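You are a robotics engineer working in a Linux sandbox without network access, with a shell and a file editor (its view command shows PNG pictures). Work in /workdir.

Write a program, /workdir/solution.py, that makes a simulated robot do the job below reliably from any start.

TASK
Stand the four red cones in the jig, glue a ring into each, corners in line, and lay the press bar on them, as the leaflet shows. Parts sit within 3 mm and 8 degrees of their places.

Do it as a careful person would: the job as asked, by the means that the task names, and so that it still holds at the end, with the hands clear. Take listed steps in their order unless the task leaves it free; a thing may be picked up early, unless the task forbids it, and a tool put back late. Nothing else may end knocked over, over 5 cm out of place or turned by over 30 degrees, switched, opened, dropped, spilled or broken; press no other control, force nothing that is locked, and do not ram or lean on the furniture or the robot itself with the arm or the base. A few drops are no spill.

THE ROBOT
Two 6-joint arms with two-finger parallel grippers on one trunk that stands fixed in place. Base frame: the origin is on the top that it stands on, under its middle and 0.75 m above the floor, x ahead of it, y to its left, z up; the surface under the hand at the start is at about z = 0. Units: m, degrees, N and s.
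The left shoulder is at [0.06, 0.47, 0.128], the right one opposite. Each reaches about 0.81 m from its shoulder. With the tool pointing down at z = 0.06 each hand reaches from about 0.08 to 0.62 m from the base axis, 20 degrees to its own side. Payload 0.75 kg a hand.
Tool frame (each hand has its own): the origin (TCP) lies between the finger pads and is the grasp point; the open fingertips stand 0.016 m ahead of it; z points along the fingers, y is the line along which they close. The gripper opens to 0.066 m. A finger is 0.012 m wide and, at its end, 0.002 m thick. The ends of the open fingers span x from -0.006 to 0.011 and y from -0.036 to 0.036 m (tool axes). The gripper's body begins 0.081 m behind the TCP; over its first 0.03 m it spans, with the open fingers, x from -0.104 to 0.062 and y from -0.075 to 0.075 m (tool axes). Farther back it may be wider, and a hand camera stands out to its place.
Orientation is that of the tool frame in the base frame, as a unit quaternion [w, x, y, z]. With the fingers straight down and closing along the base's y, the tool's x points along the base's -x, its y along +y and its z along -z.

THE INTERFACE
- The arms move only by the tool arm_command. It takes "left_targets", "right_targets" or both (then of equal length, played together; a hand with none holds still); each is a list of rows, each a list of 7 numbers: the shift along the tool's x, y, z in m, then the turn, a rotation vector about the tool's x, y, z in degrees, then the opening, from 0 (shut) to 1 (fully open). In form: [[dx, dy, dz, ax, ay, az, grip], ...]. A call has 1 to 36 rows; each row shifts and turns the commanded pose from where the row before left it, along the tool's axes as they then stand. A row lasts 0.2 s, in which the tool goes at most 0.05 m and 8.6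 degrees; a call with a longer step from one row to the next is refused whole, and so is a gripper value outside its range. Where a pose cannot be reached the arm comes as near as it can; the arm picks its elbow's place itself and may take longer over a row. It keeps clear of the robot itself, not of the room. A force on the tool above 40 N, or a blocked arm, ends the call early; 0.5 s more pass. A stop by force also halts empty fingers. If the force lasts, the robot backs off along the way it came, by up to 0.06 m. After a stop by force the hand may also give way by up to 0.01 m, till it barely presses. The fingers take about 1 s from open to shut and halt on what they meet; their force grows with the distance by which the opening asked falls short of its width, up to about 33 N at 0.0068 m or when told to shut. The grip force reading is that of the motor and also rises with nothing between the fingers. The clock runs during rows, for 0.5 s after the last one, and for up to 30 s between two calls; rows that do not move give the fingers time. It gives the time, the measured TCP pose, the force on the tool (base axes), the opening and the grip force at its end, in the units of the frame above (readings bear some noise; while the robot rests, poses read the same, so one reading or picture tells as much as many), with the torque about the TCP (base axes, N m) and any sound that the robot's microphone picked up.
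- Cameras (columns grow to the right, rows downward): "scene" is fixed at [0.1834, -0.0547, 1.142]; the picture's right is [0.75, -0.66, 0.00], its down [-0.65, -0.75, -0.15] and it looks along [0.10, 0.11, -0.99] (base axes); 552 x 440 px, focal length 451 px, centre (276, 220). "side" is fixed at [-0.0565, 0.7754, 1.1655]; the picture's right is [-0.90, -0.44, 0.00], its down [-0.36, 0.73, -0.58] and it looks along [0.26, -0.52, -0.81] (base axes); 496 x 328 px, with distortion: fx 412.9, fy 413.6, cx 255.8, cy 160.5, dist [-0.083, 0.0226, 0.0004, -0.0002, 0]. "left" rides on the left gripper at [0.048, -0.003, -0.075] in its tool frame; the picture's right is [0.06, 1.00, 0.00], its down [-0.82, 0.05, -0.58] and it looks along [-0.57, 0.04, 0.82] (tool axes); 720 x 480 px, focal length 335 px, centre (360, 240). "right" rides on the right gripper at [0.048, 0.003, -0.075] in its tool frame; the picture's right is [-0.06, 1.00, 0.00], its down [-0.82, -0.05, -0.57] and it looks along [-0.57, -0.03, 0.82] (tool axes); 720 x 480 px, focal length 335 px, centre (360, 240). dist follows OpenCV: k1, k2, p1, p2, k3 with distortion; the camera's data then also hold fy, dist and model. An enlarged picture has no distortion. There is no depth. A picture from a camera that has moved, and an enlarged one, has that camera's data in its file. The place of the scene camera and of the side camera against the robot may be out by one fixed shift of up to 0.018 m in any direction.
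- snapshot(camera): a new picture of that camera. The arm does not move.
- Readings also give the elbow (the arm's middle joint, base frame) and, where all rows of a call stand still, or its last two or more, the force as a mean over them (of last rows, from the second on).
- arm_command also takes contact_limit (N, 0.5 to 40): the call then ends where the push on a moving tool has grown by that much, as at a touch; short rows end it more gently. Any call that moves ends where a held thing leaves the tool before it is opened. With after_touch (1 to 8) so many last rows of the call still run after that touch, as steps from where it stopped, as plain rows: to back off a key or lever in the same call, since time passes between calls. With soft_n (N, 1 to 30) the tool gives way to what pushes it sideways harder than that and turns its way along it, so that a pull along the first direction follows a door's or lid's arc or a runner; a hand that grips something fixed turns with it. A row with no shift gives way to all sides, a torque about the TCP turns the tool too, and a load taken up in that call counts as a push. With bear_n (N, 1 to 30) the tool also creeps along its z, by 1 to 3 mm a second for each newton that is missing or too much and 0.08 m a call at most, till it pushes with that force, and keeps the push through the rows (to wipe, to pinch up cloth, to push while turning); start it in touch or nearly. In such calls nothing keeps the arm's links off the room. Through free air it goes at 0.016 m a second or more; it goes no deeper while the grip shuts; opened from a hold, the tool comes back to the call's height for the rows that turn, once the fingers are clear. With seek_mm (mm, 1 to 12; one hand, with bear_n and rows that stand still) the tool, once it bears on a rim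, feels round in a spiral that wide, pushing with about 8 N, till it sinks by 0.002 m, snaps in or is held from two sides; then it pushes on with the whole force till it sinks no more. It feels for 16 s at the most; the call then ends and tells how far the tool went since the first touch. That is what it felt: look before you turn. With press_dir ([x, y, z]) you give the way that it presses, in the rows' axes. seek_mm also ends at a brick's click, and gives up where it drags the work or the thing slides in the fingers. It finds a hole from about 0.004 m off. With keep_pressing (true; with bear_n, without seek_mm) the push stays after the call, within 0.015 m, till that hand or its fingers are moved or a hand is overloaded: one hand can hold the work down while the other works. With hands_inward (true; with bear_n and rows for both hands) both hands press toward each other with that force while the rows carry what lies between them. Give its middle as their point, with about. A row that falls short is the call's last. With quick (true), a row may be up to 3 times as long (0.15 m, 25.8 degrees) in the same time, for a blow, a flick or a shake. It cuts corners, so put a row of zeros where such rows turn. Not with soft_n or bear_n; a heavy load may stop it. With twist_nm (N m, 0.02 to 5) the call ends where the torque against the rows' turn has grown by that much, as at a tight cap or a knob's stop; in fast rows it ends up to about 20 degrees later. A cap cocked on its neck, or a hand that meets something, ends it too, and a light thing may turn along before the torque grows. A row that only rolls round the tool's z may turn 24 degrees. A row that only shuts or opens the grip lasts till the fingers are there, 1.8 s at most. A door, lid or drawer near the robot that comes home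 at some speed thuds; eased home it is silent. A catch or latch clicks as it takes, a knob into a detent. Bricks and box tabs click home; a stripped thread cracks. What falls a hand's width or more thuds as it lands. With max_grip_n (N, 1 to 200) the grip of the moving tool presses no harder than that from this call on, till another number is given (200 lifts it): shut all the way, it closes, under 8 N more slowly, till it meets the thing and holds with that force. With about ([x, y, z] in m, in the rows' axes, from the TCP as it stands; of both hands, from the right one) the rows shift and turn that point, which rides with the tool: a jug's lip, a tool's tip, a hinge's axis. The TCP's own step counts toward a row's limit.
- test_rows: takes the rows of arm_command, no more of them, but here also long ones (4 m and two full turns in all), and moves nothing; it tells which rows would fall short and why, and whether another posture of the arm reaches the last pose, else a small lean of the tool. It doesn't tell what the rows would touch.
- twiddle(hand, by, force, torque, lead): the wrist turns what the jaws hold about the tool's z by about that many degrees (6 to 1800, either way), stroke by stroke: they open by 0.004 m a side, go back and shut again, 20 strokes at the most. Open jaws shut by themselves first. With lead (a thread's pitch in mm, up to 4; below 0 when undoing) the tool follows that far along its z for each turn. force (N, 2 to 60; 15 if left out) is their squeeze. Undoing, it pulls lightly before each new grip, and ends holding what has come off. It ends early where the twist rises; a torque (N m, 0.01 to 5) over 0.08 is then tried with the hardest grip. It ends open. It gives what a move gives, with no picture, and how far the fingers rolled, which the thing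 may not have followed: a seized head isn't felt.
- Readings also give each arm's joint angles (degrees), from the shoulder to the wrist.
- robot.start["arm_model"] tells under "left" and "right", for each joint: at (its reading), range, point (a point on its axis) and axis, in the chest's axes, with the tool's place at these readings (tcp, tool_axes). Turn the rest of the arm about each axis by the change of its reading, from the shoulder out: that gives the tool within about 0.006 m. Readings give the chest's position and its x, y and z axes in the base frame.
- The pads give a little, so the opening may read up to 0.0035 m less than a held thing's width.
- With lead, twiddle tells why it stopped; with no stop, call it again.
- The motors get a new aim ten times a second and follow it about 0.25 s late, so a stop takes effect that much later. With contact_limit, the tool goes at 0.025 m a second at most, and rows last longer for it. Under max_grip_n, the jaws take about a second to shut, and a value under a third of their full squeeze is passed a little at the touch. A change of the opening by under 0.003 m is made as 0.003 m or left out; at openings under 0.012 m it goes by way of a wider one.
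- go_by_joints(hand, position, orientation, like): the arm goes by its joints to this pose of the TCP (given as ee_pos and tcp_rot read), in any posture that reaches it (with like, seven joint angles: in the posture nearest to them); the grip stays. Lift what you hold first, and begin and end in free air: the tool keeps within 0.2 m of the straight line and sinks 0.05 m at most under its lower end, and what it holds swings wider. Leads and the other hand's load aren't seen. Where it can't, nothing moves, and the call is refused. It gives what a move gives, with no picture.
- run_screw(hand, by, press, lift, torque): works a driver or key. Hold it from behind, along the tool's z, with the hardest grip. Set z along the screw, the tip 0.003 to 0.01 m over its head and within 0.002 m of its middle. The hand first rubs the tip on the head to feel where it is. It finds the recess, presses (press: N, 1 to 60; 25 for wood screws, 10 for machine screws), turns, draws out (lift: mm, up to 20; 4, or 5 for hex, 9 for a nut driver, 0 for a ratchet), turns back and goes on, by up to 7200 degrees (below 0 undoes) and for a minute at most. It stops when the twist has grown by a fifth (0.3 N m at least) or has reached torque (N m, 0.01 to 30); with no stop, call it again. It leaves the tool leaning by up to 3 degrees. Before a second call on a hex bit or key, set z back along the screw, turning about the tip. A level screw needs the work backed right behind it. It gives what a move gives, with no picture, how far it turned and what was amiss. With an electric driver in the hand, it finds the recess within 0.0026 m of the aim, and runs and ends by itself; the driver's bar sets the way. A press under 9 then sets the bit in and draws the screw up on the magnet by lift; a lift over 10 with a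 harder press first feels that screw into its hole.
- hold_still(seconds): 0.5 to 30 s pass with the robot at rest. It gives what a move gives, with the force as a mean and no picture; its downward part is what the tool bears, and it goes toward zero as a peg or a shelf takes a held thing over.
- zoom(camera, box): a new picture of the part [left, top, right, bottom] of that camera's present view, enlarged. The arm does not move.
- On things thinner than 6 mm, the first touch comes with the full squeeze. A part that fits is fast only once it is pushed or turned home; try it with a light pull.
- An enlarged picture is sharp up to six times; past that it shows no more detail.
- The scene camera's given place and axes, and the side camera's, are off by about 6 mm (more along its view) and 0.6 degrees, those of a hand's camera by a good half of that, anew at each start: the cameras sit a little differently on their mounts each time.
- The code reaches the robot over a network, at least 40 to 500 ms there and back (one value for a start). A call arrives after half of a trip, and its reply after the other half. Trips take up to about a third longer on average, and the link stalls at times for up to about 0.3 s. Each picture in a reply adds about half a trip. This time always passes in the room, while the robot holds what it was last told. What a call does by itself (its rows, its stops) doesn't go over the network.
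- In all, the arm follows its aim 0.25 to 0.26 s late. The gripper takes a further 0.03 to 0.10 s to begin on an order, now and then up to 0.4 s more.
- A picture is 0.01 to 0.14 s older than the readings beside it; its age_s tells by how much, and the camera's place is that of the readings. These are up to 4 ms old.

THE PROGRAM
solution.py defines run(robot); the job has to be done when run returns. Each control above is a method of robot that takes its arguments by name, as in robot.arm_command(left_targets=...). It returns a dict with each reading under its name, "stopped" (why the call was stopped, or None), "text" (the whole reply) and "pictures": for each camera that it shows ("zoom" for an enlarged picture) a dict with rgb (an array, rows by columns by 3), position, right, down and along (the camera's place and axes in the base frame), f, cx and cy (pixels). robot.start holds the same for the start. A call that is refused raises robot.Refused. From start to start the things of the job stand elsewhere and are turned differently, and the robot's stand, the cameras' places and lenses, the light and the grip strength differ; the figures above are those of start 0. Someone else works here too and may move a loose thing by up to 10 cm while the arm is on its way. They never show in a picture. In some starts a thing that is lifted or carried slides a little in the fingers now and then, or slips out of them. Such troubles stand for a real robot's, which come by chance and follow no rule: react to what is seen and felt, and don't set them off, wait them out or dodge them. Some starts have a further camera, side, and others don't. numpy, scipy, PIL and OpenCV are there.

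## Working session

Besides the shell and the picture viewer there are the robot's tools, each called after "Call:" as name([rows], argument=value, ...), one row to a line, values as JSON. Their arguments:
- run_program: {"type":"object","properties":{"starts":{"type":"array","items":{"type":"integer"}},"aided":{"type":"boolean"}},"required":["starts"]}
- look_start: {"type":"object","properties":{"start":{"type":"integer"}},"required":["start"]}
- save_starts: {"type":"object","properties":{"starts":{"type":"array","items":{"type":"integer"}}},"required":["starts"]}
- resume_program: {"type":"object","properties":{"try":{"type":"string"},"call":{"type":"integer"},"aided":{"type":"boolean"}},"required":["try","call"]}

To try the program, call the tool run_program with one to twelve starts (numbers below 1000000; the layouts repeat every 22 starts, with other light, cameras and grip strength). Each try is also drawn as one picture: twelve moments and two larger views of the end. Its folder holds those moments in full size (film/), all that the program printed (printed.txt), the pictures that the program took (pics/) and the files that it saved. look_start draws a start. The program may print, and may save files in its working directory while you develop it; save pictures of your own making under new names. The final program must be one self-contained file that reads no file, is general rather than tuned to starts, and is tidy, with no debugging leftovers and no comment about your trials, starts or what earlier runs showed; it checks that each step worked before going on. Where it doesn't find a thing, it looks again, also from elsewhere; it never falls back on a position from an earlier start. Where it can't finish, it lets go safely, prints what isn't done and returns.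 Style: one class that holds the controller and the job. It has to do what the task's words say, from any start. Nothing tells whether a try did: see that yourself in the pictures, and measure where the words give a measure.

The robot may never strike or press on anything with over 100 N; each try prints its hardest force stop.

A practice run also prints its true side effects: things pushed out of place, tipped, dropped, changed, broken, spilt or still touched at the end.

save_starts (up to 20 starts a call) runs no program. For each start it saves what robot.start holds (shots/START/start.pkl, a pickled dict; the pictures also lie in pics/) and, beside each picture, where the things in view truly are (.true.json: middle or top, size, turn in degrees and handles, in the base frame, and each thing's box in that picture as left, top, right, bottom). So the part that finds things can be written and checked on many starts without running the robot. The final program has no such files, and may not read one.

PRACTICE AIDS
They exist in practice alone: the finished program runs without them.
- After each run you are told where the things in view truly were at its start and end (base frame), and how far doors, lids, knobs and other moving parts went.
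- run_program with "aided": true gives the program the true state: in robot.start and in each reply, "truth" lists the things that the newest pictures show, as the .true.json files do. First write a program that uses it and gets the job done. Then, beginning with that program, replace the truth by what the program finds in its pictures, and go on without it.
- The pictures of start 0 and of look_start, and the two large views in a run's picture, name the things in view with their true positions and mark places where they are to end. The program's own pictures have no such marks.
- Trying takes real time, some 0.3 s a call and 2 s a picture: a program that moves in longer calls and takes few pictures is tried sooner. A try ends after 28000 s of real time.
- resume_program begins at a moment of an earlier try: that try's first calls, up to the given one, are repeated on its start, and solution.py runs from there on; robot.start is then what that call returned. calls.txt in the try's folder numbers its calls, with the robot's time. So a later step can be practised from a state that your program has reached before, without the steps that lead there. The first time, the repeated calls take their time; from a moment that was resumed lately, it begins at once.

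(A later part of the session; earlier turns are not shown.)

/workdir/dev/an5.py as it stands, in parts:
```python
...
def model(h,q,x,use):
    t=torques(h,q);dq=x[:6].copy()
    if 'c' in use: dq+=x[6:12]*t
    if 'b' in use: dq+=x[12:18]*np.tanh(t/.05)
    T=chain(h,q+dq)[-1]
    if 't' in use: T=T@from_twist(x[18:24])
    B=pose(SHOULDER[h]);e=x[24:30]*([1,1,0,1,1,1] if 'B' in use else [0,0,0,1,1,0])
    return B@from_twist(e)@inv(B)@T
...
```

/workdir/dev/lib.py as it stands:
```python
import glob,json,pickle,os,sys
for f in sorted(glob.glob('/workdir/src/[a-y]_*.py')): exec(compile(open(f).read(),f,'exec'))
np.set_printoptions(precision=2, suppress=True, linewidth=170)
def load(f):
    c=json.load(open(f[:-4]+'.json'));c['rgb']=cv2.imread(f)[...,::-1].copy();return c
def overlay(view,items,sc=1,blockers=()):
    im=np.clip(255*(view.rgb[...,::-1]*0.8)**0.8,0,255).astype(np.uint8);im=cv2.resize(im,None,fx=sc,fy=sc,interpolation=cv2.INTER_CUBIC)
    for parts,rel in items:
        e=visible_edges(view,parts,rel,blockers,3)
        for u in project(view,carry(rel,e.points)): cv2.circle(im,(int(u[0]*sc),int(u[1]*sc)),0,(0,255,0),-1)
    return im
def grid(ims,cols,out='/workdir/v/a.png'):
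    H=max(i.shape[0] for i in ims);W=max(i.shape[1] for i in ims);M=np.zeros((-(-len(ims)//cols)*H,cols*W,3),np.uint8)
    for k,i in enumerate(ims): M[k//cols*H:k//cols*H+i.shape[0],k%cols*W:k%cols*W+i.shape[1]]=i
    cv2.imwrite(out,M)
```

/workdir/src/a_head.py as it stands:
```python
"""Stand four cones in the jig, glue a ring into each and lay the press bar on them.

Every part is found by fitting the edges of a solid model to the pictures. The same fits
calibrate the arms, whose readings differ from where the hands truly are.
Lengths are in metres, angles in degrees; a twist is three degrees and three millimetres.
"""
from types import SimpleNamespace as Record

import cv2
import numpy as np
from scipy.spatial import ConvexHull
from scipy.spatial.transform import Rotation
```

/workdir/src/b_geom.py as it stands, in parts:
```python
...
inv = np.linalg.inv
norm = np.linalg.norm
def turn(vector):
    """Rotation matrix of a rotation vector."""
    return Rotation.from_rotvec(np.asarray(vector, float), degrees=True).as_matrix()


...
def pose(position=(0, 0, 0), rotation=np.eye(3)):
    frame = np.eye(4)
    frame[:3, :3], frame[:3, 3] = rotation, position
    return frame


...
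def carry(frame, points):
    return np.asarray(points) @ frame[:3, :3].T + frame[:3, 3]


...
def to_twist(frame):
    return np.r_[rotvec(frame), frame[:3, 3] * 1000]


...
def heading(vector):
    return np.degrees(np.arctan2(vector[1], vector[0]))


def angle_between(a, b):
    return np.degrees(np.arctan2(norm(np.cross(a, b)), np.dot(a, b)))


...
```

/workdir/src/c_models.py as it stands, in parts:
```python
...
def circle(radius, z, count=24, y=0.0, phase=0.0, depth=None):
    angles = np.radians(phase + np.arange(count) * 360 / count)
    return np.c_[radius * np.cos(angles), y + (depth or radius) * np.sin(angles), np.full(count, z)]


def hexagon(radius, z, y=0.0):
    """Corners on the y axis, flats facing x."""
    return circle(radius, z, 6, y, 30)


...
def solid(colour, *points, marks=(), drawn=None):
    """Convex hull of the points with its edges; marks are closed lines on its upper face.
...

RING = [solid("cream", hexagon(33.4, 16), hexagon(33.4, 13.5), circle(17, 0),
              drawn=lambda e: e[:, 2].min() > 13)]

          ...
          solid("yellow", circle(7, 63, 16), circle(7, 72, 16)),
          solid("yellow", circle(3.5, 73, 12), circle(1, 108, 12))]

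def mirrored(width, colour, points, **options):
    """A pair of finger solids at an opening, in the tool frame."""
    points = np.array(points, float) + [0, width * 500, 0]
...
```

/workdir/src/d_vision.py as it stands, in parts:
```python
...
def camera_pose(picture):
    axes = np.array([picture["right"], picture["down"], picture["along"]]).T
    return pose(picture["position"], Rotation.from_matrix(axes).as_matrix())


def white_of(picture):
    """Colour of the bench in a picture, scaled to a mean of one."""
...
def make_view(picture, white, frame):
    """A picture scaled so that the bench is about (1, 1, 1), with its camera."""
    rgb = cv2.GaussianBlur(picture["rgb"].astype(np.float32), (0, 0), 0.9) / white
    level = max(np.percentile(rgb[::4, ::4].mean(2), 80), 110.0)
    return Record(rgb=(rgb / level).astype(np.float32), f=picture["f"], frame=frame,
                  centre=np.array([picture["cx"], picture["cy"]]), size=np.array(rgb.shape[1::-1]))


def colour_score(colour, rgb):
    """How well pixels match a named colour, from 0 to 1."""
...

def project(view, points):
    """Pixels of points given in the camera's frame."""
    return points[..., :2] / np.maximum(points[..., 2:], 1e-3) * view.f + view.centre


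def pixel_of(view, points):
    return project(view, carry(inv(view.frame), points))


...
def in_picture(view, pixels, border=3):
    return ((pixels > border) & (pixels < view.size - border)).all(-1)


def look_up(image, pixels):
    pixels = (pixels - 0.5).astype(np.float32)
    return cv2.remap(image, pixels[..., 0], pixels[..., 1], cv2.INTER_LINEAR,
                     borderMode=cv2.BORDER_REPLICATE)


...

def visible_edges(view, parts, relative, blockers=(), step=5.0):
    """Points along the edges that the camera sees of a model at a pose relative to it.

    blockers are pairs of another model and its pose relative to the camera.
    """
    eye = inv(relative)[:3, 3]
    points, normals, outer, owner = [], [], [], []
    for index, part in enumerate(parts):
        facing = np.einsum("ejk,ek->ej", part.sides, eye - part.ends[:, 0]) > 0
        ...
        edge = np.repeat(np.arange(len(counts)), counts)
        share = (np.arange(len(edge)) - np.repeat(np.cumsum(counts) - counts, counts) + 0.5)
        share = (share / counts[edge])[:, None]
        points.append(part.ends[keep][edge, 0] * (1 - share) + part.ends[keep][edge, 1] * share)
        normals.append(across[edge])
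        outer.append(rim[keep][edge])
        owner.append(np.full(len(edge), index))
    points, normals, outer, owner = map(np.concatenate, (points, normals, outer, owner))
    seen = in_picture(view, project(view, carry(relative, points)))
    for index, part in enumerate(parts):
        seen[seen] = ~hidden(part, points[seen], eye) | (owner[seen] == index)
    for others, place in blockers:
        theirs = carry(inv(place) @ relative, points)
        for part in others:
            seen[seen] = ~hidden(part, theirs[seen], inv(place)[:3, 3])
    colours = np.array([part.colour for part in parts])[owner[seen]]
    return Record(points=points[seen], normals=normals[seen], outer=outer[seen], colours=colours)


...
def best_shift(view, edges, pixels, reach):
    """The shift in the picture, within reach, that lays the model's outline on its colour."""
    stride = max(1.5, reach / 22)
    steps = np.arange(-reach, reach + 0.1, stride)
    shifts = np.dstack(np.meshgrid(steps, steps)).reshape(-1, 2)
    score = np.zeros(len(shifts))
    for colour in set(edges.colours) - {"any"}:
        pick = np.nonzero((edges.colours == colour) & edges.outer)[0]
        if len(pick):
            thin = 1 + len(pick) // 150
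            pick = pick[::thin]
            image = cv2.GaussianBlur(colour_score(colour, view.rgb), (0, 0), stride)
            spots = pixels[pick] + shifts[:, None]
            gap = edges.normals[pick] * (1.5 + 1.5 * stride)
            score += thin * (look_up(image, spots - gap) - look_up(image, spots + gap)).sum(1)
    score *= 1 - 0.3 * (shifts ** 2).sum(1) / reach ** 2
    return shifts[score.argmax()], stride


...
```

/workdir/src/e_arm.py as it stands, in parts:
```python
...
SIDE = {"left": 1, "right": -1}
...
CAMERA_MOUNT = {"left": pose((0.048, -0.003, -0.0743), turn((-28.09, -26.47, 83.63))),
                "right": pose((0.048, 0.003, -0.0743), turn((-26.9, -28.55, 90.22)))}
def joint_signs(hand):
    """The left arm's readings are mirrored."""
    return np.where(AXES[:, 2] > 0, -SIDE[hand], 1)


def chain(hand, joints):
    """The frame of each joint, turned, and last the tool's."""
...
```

View /workdir/v/a.png

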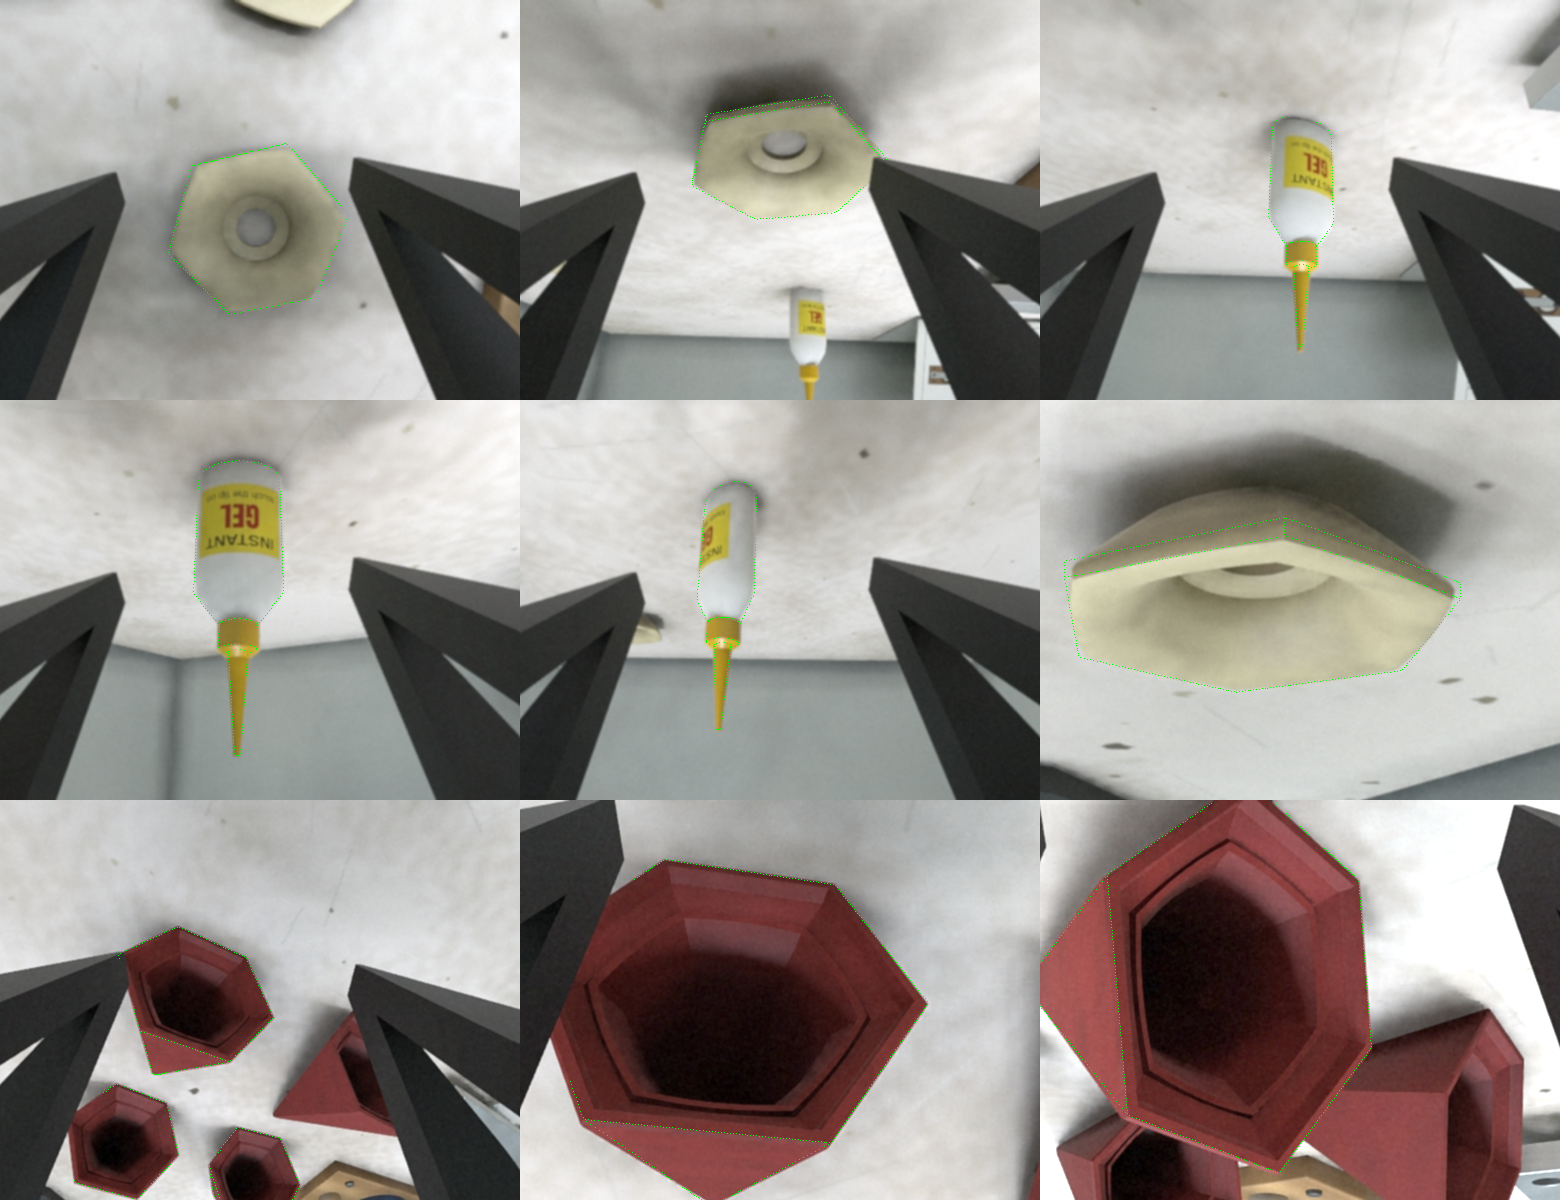

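```bash
cd /workdir; cat > dev/chk.py <<'E'
exec(open('/workdir/dev/lib.py').read())
def qR(q): return Rotation.from_quat([q[1], q[2], q[3], q[0]]).as_matrix()
A={h:[] for h in SIDE};B={h:[] for h in SIDE};Q={h:[] for h in SIDE}
for st in range(40):
    S=pickle.load(open(f'shots/{st}/start.pkl','rb'))
    for h in SIDE:
        T=pose(S[h+'_ee_pos'],qR(S[h+'_tcp_rot']));q=np.delete(S[h+'_joint angles'],2)*joint_signs(h)
        A[h].append(to_twist(inv(chain(h,q)[-1])@T));B[h].append(np.r_[to_twist(inv(T@CAMERA_MOUNT[h])@camera_pose(S['pictures'][h])),S['pictures'][h]['f']]);Q[h].append(np.r_[q,T[:3,3]])
for h in SIDE:
    print(np.mean(A[h],0),np.std(A[h],0));print(np.mean(B[h],0),np.std(B[h],0));print(np.min(Q[h],0),np.max(Q[h],0))
print([(j['range']) for j in S['arm_model']['left']['joints']] if 'joints' in S['arm_model']['left'] else S['arm_model']['left'])
print(S.keys())
E
python3 dev/chk.py; cat runs/008_start2/log.txt | head -30 | cut -c1-260; ls runs/008_start2
```

```text
[-0.01 -0.03 -0.04  0.29  0.19  0.13] [0.06 0.06 0.05 0.13 0.17 0.26]
[ -0.     0.    -0.     0.13   0.25  -0.2  335.1 ] [0.07 0.06 0.06 0.6  0.43 0.38 0.  ]
[-36.1  -23.5   77.    -0.2  100.2  -36.     0.23   0.3    0.28] [  2.6   -1.3  103.     0.1  120.3    2.7    0.39   0.48   0.38]
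[ 0.01 -0.    0.06  0.34 -0.02  0.13] [0.02 0.07 0.06 0.17 0.13 0.23]
[  0.     0.     0.    -0.11  -0.19   0.15 335.1 ] [0.07 0.07 0.05 0.25 0.44 0.18 0.  ]
[ -0.1  -19.1   91.    -0.2  109.    -0.4    0.3   -0.47   0.32] [  0.3  -19.    91.1    0.1  109.1    0.3    0.3   -0.47   0.32]
{'at': [7.73, -18.52, 0.0, 88.27, -0.05, 111.28, 7.67], 'range': [[-175.0, 175.0], [-104.0, 70.0], [0.0, 0.0], [2.0, 178.0], [-175.0, 175.0], [-105.0, 126.0], [-175.0, 175.0]], 'point': [[0.06, 0.47, -0.048], [0.06, 0.47, 0.0], [0.06, 0.47, 0.0], [0.0215, 0.4752, 0.3034], [0.2074, 0.45, 0.3726], [0.3004, 0.4374, 0.4073], [0.2986, 0.4377, 0.3025]], 'axis': [[0.0, 0.0, -1.0], [0.1345, 0.9909, 0.0], [0.0, 0.0, 0.0], [0.1345, 0.9909, 0.0], [-0.9296, 0.1262, -0.3462], [0.1342, 0.991, 0.0008], [0.0176, -0.0032, 0.9998]], 'slides': [False, False, False, False, False, False, False], 'tcp': [0.297, 0.438, 0.2076], 'tool_axes': [[-0.9999, -0.0001, 0.0168], [0.0, 1.0, 0.0032], [-0.0168, 0.0032, -0.9999]]}
dict_keys(['stopped', 'text', 'time_s', 'left_ee_pos', 'left_tcp_rot', 'left_wrist_force', 'left_moment', 'left_gripper_width', 'left_finger_force', 'left_joint angles', 'left_elbow', 'right_ee_pos', 'right_tcp_rot', 'right_wrist_force', 'right_moment', 'right_gripper_width', 'right_finger_force', 'right_joint angles', 'right_elbow', 'chest position', 'chest axes', 'pictures', 'arm_model'])
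right t=3.2 real=2.4 rows=13 cmd=[ 0.28 -0.1   0.22] err=[ 3.1 -3.5 -5.8] rot=[-1.2326 -0.0689 -0.818 ] w=0.066 gf=0.1 F=[-3.0, -6.4, -3.3] q=[59.0, 14.6, 0.0, 73.4, -0.7, 93.1, 9.8] pics=[] stop=None
right t=4.0 real=0.7 rows=1 cmd=[ 0.28 -0.1   0.22] err=[ 3.4 -2.6 -5.5] rot=[-1.2326 -0.0689 -0.818 ] w=0.066 gf=0.1 F=[-2.8, -6.4, -3.5] q=[59.0, 14.7, 0.0, 73.1, -0.7, 93.2, 9.8] pics=[] stop=None
right t=4.8 real=0.6 rows=1 cmd=[ 0.2764 -0.0975  0.2203] err=[ 3.4498 -2.8689 -5.3927] rot=[-1.2277 -0.535  -0.3708] w=0.066 gf=0.0 F=[-1.7, -5.7, -2.1] q=[59.6, 14.8, 0.0, 73.0, -0.7, 93.3, 9.9] pics=[] stop=None
right t=5.6 real=0.7 rows=1 cmd=[ 0.2727 -0.0951  0.2206] err=[ 3.7248 -2.3997 -5.0937] rot=[-1.3044 -0.537   0.017 ] w=0.066 gf=0.2 F=[-2.6, -5.8, -2.6] q=[60.0, 15.1, 0.0, 72.4, -0.4, 93.9, 9.9] pics=[] stop=None
right t=6.4 real=1.2 rows=1 cmd=[ 0.269  -0.0927  0.2209] err=[ 3.2245 -2.392  -6.0028] rot=[-1.2166 -0.338  -0.0087] w=0.066 gf=0.1 F=[-3.3, -6.4, -3.5] q=[60.4, 15.4, 0.0, 72.1, 0.3, 94.1, 10.3] pics=[] stop=None
right t=7.2 real=0.7 rows=1 cmd=[ 0.2653 -0.0904  0.2212] err=[ 3.1481 -2.4452 -5.3202] rot=[-1.3877 -0.3872 -0.1386] w=0.066 gf=0.0 F=[-3.2, -8.2, -3.5] q=[60.8, 15.7, 0.0, 71.6, 0.6, 94.8, 10.9] pics=[] stop=None
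right t=8.0 real=0.7 rows=1 cmd=[ 0.2615 -0.088   0.2215] err=[ 2.6952 -1.559  -5.6457] rot=[-1.0867 -0.3479 -0.2252] w=0.066 gf=0.1 F=[-3.5, -8.0, -3.1] q=[61.2, 15.8, 0.0, 71.3, 1.2, 94.9, 11.4] pics=[] stop=None
right t=8.8 real=0.6 rows=1 cmd=[ 0.2653 -0.0904  0.2212] err=[ 0.0481  2.0548 -5.4202] rot=[-0.9258 -0.2978 -0.2984] w=0.066 gf=0.1 F=[1.4, 1.4, 0.6] q=[61.2, 15.9, 0.0, 71.2, 1.0, 94.5, 11.4] pics=[] stop=None
right t=9.6 real=0.6 rows=1 cmd=[ 0.269  -0.0927  0.2209] err=[-1.2755  3.608  -5.0028] rot=[-0.9619 -0.3453 -0.164 ] w=0.066 gf=0.0 F=[2.4, 5.7, 2.7] q=[61.2, 15.9, 0.0, 71.3, 0.4, 94.4, 11.3] pics=[] stop=None
right t=10.4 real=0.6 rows=1 cmd=[ 0.2727 -0.0951  0.2206] err=[-1.4752  4.1003 -5.3937] rot=[-0.9799  0.1202 -0.138 ] w=0.066 gf=0.0 F=[2.3, 3.5, 2.3] q=[60.7, 15.9, 0.0, 71.4, 0.4, 94.3, 10.8] pics=[] stop=None
right t=11.2 real=1.8 rows=1 cmd=[ 0.2764 -0.0975  0.2203] err=[-0.9502  3.8311 -8.7927] rot=[-1.5174  0.0881  0.0386] w=0.066 gf=0.0 F=[3.8, 8.4, 1.6] q=[60.3, 15.8, 0.0, 72.1, -0.3, 93.7, 10.3] pics=[] stop=None
right t=12.0 real=1.1 rows=1 cmd=[ 0.28 -0.1   0.22] err=[-0.9  4.  -8.6] rot=[-1.6338  0.2497  0.0546] w=0.066 gf=0.1 F=[2.0, 4.7, 0.5] q=[59.9, 15.8, 0.0, 72.2, -0.5, 93.6, 9.8] pics=[] stop=None
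right t=12.8 real=0.6 rows=1 cmd=[ 0.2836 -0.1025  0.2197] err=[-0.524   4.3066 -8.1155] rot=[-1.5427  0.2523  0.1703] w=0.066 gf=0.1 F=[3.4, 7.2, 2.7] q=[59.5, 15.6, 0.0, 72.4, -1.0, 93.2, 9.4] pics=[] stop=None
right t=13.6 real=0.6 rows=1 cmd=[ 0.2872 -0.1051  0.2194] err=[-0.6217  3.9503 -7.5393] rot=[-1.5011  0.1024  0.0749] w=0.066 gf=0.0 F=[4.5, 7.8, 3.0] q=[59.1, 15.2, 0.0, 73.0, -1.5, 92.7, 8.9] pics=[] stop=None
right t=14.4 real=0.6 rows=1 cmd=[ 0.2908 -0.1076  0.2192] err=[ 0.9076  3.4308 -8.3713] rot=[-1.3482  0.0004 -0.0228] w=0.066 gf=0.1 F=[4.0, 6.9, 2.6] q=[58.5, 14.9, 0.0, 73.6, -1.9, 92.0, 8.4] pics=[] stop=None
right t=15.2 real=0.7 rows=1 cmd=[ 0.2872 -0.1051  0.2194] err=[ 3.4783  0.3503 -8.9393] rot=[-1.4597 -0.2576  0.0753] w=0.066 gf=0.1 F=[1.8, 2.6, 0.2] q=[58.5, 14.8, 0.0, 73.7, -1.7, 92.1, 8.4] pics=[] stop=None
right t=16.1 real=0.6 rows=1 cmd=[ 0.2836 -0.1025  0.2197] err=[ 4.176  -1.5934 -9.0155] rot=[-1.4532 -0.2117  0.0669] w=0.066 gf=0.0 F=[0.6, 0.0, -0.9] q=[58.7, 14.8, 0.0, 73.7, -1.3, 92.3, 8.7] pics=[] stop=None
right t=16.9 real=0.6 rows=1 cmd=[ 0.28 -0.1   0.22] err=[ 3.3 -2.9 -8.4] rot=[-1.593  -0.1103 -0.0493] w=0.066 gf=0.0 F=[-2.4, -5.2, -3.2] q=[59.1, 14.8, 0.0, 73.5, -0.9, 93.0, 9.2] pics=[] stop=None
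right t=17.7 real=1.1 rows=1 cmd=[ 0.2662 -0.0909  0.2211] err=[ 2.315  -2.1606 -4.4401] rot=[-1.2885 -0.2231 -0.0289] w=0.066 gf=0.0 F=[-2.5, -7.0, -2.9] q=[60.8, 15.5, 0.0, 71.6, 0.6, 94.9, 10.7] pics=[] stop=None
right t=18.5 real=0.5 rows=1 cmd=[ 0.2662 -0.0909  0.2211] err=[ 1.915  -1.8606 -4.3401] rot=[-1.337  -0.1193 -0.0282] w=0.066 gf=0.1 F=[-4.3, -7.1, -3.5] q=[60.8, 15.6, 0.0, 71.5, 0.8, 94.9, 10.7] pics=[] stop=None
right t=19.5 real=0.7 rows=2 cmd=[ 0.2935 -0.1096  0.219 ] err=[ 0.5475  4.7899 -8.9758] rot=[-1.5939  0.1024 -0.0737] w=0.066 gf=0.1 F=[4.3, 7.4, 2.9] q=[58.4, 15.1, 0.0, 73.5, -2.3, 92.0, 8.4] pics=[] stop=None
right t=20.4 real=0.5 rows=1 cmd=[ 0.2935 -0.1096  0.219 ] err=[ 0.5475  4.4899 -8.7758] rot=[-1.4418  0.047  -0.0714] w=0.066 gf=0.0 F=[3.9, 7.1, 2.1] q=[58.4, 15.0, 0.0, 73.6, -2.3, 91.9, 8.4] pics=[] stop=None
right t=21.6 real=0.7 rows=3 cmd=[ 0.2327 -0.072   0.2242] err=[ 1.683  -2.615  -5.9439] rot=[-1.2613 -0.5529  0.0211] w=0.066 gf=0.1 F=[-3.0, -6.8, -4.1] q=[64.4, 17.3, 0.0, 68.7, 4.0, 97.9, 14.2] pics=[] stop=None
right t=23.0 real=0.8 rows=4 cmd=[ 0.3233 -0.1339  0.217 ] err=[ 0.6295  2.7794 -6.3363] rot=[-1.3856  0.6292 -0.2792] w=0.066 gf=0.0 F=[3.6, 6.7, 2.4] q=[54.6, 12.8, 0.0, 76.9, -5.3, 88.9, 4.8] pics=[] stop=None
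left t=25.6 real=2.1 rows=10 cmd=[0.28 0.2  0.2 ] err=[2.3 1.9 2.9] rot=[ 0.1104 -0.3061  0.4639] w=0.066 gf=0.0 F=[1.4, 0.0, 1.8] q=[63.5, -23.8, 0.0, 129.8, -37.6, 40.6, 55.5] pics=[] stop=None
left t=26.4 real=0.6 rows=1 cmd=[0.28 0.2  0.2 ] err=[3.1 1.8 2.8] rot=[ 0.1289 -0.5756  0.2545] w=0.066 gf=0.0 F=[0.9, 0.0, 3.2] q=[63.5, -23.7, 0.0, 129.9, -38.0, 40.5, 55.7] pics=[] stop=None
left t=27.2 real=0.7 rows=1 cmd=[0.2835 0.2013 0.2014] err=[-0.4198  1.488  -0.4857] rot=[0.1294 0.0527 0.2595] w=0.066 gf=0.0 F=[-2.0, 1.3, -1.1] q=[63.5, -23.5, 0.0, 129.9, -38.0, 40.9, 55.6] pics=[] stop=None
left t=28.0 real=0.5 rows=1 cmd=[0.287  0.2027 0.2028] err=[-2.2337  1.0351 -2.083 ] rot=[ 0.0374  0.2386 -0.1352] w=0.066 gf=0.1 F=[-1.2, 3.3, -1.3] q=[63.3, -23.4, 0.0, 129.9, -38.3, 40.9, 55.1] pics=[] stop=None
left t=28.8 real=1.0 rows=1 cmd=[0.2905 0.2041 0.2042] err=[-1.2409  1.3411 -3.5919] rot=[ 0.6692 -0.147  -0.1869] w=0.066 gf=0.0 F=[-1.5, 3.5, -1.1] q=[63.0, -22.9, 0.0, 129.6, -39.5, 41.4, 55.1] pics=[] stop=None
left t=29.7 real=0.6 rows=1 cmd=[0.294  0.2055 0.2056] err=[-1.4408  1.8062 -3.5125] rot=[0.6798 0.0815 0.1084] w=0.066 gf=0.0 F=[-2.8, 2.7, -1.6] q=[62.6, -22.6, 0.0, 129.1, -39.7, 42.1, 54.7] pics=[] stop=None
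calls.txt
film
film.png
hy.txt
log.txt
pics
printed.txt
solution.py
```

```bash
cd /workdir; cat > src/e_arm.py <<'E'
# ---------------------------------------------------------------- the arms

SIDE = {"left": 1, "right": -1}
SHOULDER = {hand: np.array([0.0603, 0.47 * side, 0.128]) for hand, side in SIDE.items()}
AXES = np.array([Z, Y, Y, Z, Y, Z])
LINKS = np.array([[0, 0, 0], [0.06, 0, 0.3], [0, 0, 0], [0, 0, 0.3], [0, 0, 0], [0, 0, 0.1998]])
LOWEST = np.array([-170, -100, 20, -170, 10, -168])
HIGHEST = np.array([170, 67, 170, 170, 122, 168])
PLAY = np.array([0.3, 0.5, 0.55, 0.2, 0.25, 0.35])
FULL_OPENING = 0.066
CAMERA_MOUNT = {"left": pose((0.048, -0.003, -0.0743), turn((-28.09, -26.47, 83.63))),
                "right": pose((0.048, 0.003, -0.0743), turn((-26.9, -28.55, 90.22)))}

# Balls that cover the arm, as x, y, z and radius in mm.
UPPER_ARM = np.array([[0, 0, z, 42] for z in (120, 180, 240, 300)] + [[60, 0, 300, 45]]) / 1000
FOREARM = np.array([[0, 0, z, 40] for z in (50, 100, 150, 200, 250, 300)]) / 1000
GRIPPER = np.array([[0, y, -90, 23] for y in (-58, -30, 0, 30, 58)]
                   + [[0, 0, z, 36] for z in (-125, -160)] + [[52, 0, -90, 16]]
                   + [[x, y, -120, 25] for x in (-55, -85) for y in (-14, 14)]) / 1000
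FINGER = np.array([[1, 1.5, 14, 2], [7, 1.5, 14, 2], [4, 3, 8, 4], [4, 4, -2, 6], [4, 6, -14, 9],
                   [4, 8, -30, 12], [6, 10, -48, 16], [8, 10, -66, 19]]) / 1000


def chain(hand, joints):
    """The frame of each joint, turned, and last the tool's; joints may be a whole path."""
    joints = np.asarray(joints, float)
    turns = np.tile(np.eye(4), joints.shape + (1, 1))
    rotations = turn((joints[..., None] * AXES).reshape(-1, 3))
    turns[..., :3, :3] = rotations.reshape(joints.shape + (3, 3))
    frames, frame = [], pose(SHOULDER[hand])
    for k, link in enumerate(LINKS):
        frames.append(frame @ turns[..., k, :, :])
        frame = frames[-1] @ pose(link)
    return frames + [frame]


def solve_arm(hand, tool):
    """Joint angles for a tool pose, with elbow up and wrist bent forward; None out of reach."""
    wrist = tool[:3, 3] - LINKS[5, 2] * tool[:3, 2] - SHOULDER[hand]
    upper, fore, distance = norm(LINKS[1]), LINKS[3, 2], norm(wrist)
    if not 0.03 < distance < upper + fore:
        return None
    opening = np.arccos((upper ** 2 + distance ** 2 - fore ** 2) / (2 * upper * distance))
    bend = np.arccos((distance ** 2 - upper ** 2 - fore ** 2) / (2 * upper * fore))
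    crook = angle_between(LINKS[1], Z)
    arm = [heading(wrist), angle_between(wrist, Z) - np.degrees(opening) - crook,
           np.degrees(bend) + crook]
    rest = (turn(arm[0] * Z) @ turn((arm[1] + arm[2]) * Y)).T @ tool[:3, :3]
    twist, pitch = heading(rest[:, 2]), angle_between(rest[:, 2], Z)
    roll = heading((turn(twist * Z) @ turn(pitch * Y)).T @ rest[:, 0])
    return np.array(arm + [twist, pitch, roll])


def leeway(joints):
    """Degrees left to the nearest joint limit."""
    return np.minimum(joints - LOWEST, HIGHEST - joints).min()


def finger_balls(width):
    ball = FINGER + [0, width / 2, 0, 0]
    return np.vstack([ball, ball * [1, -1, 1, 1]])


def placed_balls(frames, balls):
    """The balls in the base frame, for each of the frames."""
    centres = np.einsum("...ij,kj->...ki", frames[..., :3, :3], balls[:, :3])
    radii = np.broadcast_to(balls[:, 3:], centres.shape[:-1] + (1,))
    return np.concatenate([centres + frames[..., None, :3, 3], radii], -1)


def gap_to_model(parts, place, balls):
    """A lower bound of each ball's distance from a model."""
    local = carry(inv(place), balls[..., :3])
    gaps = np.full(local.shape[:-1], 0.06)
    for part in parts:
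        low, high = part.corners.min(0) - 0.1, part.corners.max(0) + 0.1
        near = ((local > low) & (local < high)).all(-1)
        outside = (local[near] @ part.planes[:, :3].T + part.planes[:, 3]).max(1)
        gaps[near] = np.minimum(gaps[near], outside - balls[near][:, 3])
    return gaps


def paced(hand, path, speed):
    """The path cut into rows, gently sped up and slowed down; speed 1 is a brisk pace."""
    tools = chain(hand, path)[-1]
    turns = Rotation.from_matrix(tools[:-1, :3, :3].transpose(0, 2, 1) @ tools[1:, :3, :3])
    effort = np.max([norm(np.diff(tools[:, :3, 3], axis=0), axis=1) / 0.034,
                     np.degrees(turns.magnitude()) / 6.2,
                     abs(np.diff(path, axis=0)).max(1) / 8], axis=0)
    effort = np.r_[0, np.cumsum(effort / speed + 1e-6)]
    for count in itertools.count(1):
        steps = np.minimum(1, np.minimum(np.arange(1, count + 1), np.arange(count, 0, -1)) / 3)
        if steps.sum() >= effort[-1]:
            marks = np.cumsum(steps) / steps.sum() * effort[-1]
            return np.stack([np.interp(marks, effort, angles) for angles in path.T], 1)


E
python3 - <<'E'
import re
s=open('/workdir/src/a_head.py').read()
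s=s.replace("from types import","import itertools\nfrom types import")
open('/workdir/src/a_head.py','w').write(s)
s=open('/workdir/src/c_models.py').read()
s=s.replace('''RING = [solid("cream", hexagon(33.4, 16), hexagon(33.4, 13.5), circle(17, 0),
              drawn=lambda e: e[:, 2].min() > 13)]''','''RING = [solid("cream", hexagon(33.4, 16), hexagon(32.6, 13.5), circle(17, 0),
              drawn=lambda e: e[:, 2].min() > 15)]''')
s=s.replace("circle(1, 108, 12))]\n\ndef","circle(1, 108, 12))]\n\n\ndef")
open('/workdir/src/c_models.py','w').write(s)
s=open('/workdir/src/d_vision.py').read()
s=s.replace('''    return Record(rgb=(rgb / level).astype(np.float32), f=picture["f"], frame=frame,
                  centre=np.array([picture["cx"], picture["cy"]]), size=np.array(rgb.shape[1::-1]))''','''    return Record(rgb=(rgb / level).astype(np.float32), f=picture["f"], frame=frame, maps={},
                  centre=np.array([picture["cx"], picture["cy"]]), size=np.array(rgb.shape[1::-1]),
                  balls=np.zeros((0, 4)))''')
s=s.replace('''def project(view, points):''','''def colour_map(view, colour):
    if colour not in view.maps:
        view.maps[colour] = colour_score(colour, view.rgb)
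    return view.maps[colour]


def project(view, points):''')
s=s.replace("cv2.GaussianBlur(colour_score(colour, view.rgb), (0, 0), stride)","cv2.GaussianBlur(colour_map(view, colour), (0, 0), stride)")
s=s.replace('''def visible_edges(''','''def behind_balls(view, points):
    """Which points, given in the camera's frame, the balls that stand for the arms hide."""
    distance = norm(points, axis=1, keepdims=True)
    ahead = points / distance @ view.balls[:, :3].T
    aside = (view.balls[:, :3] ** 2).sum(1) - ahead ** 2
    return ((aside < view.balls[:, 3] ** 2) & (ahead > 0) & (ahead < distance)).any(1)


def visible_edges(''')
s=s.replace('''    seen = in_picture(view, project(view, carry(relative, points)))
''','''    seen = in_picture(view, project(view, carry(relative, points)))
    seen &= ~behind_balls(view, carry(relative, points))
''')
open('/workdir/src/d_vision.py','w').write(s)
E
python3 - <<'E'
exec(open('/workdir/dev/lib.py').read())
ims=[]
for st in range(0,24,2):
    p=load(f'shots/{st}/pics/000_scene.png');v=make_view(p,white_of(p),camera_pose(p))
    xs=np.arange(.7,-.1,-.004);ys=np.arange(.65,-.75,-.004)
    P=np.dstack([*np.meshgrid(ys,xs)][::-1]+[np.zeros((len(xs),len(ys)))])
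    px=pixel_of(v,P)
    m=np.dstack([look_up(colour_map(v,c),px) for c in ('steel','cream','red')]);m+=look_up(colour_map(v,'yellow'),px)[...,None]
    ims+= [np.clip(look_up(v.rgb,px)[...,::-1]*200,0,255).astype(np.uint8),np.clip(m*255,0,255).astype(np.uint8)]
grid(ims,4)
E
```

```text
(no output)
```

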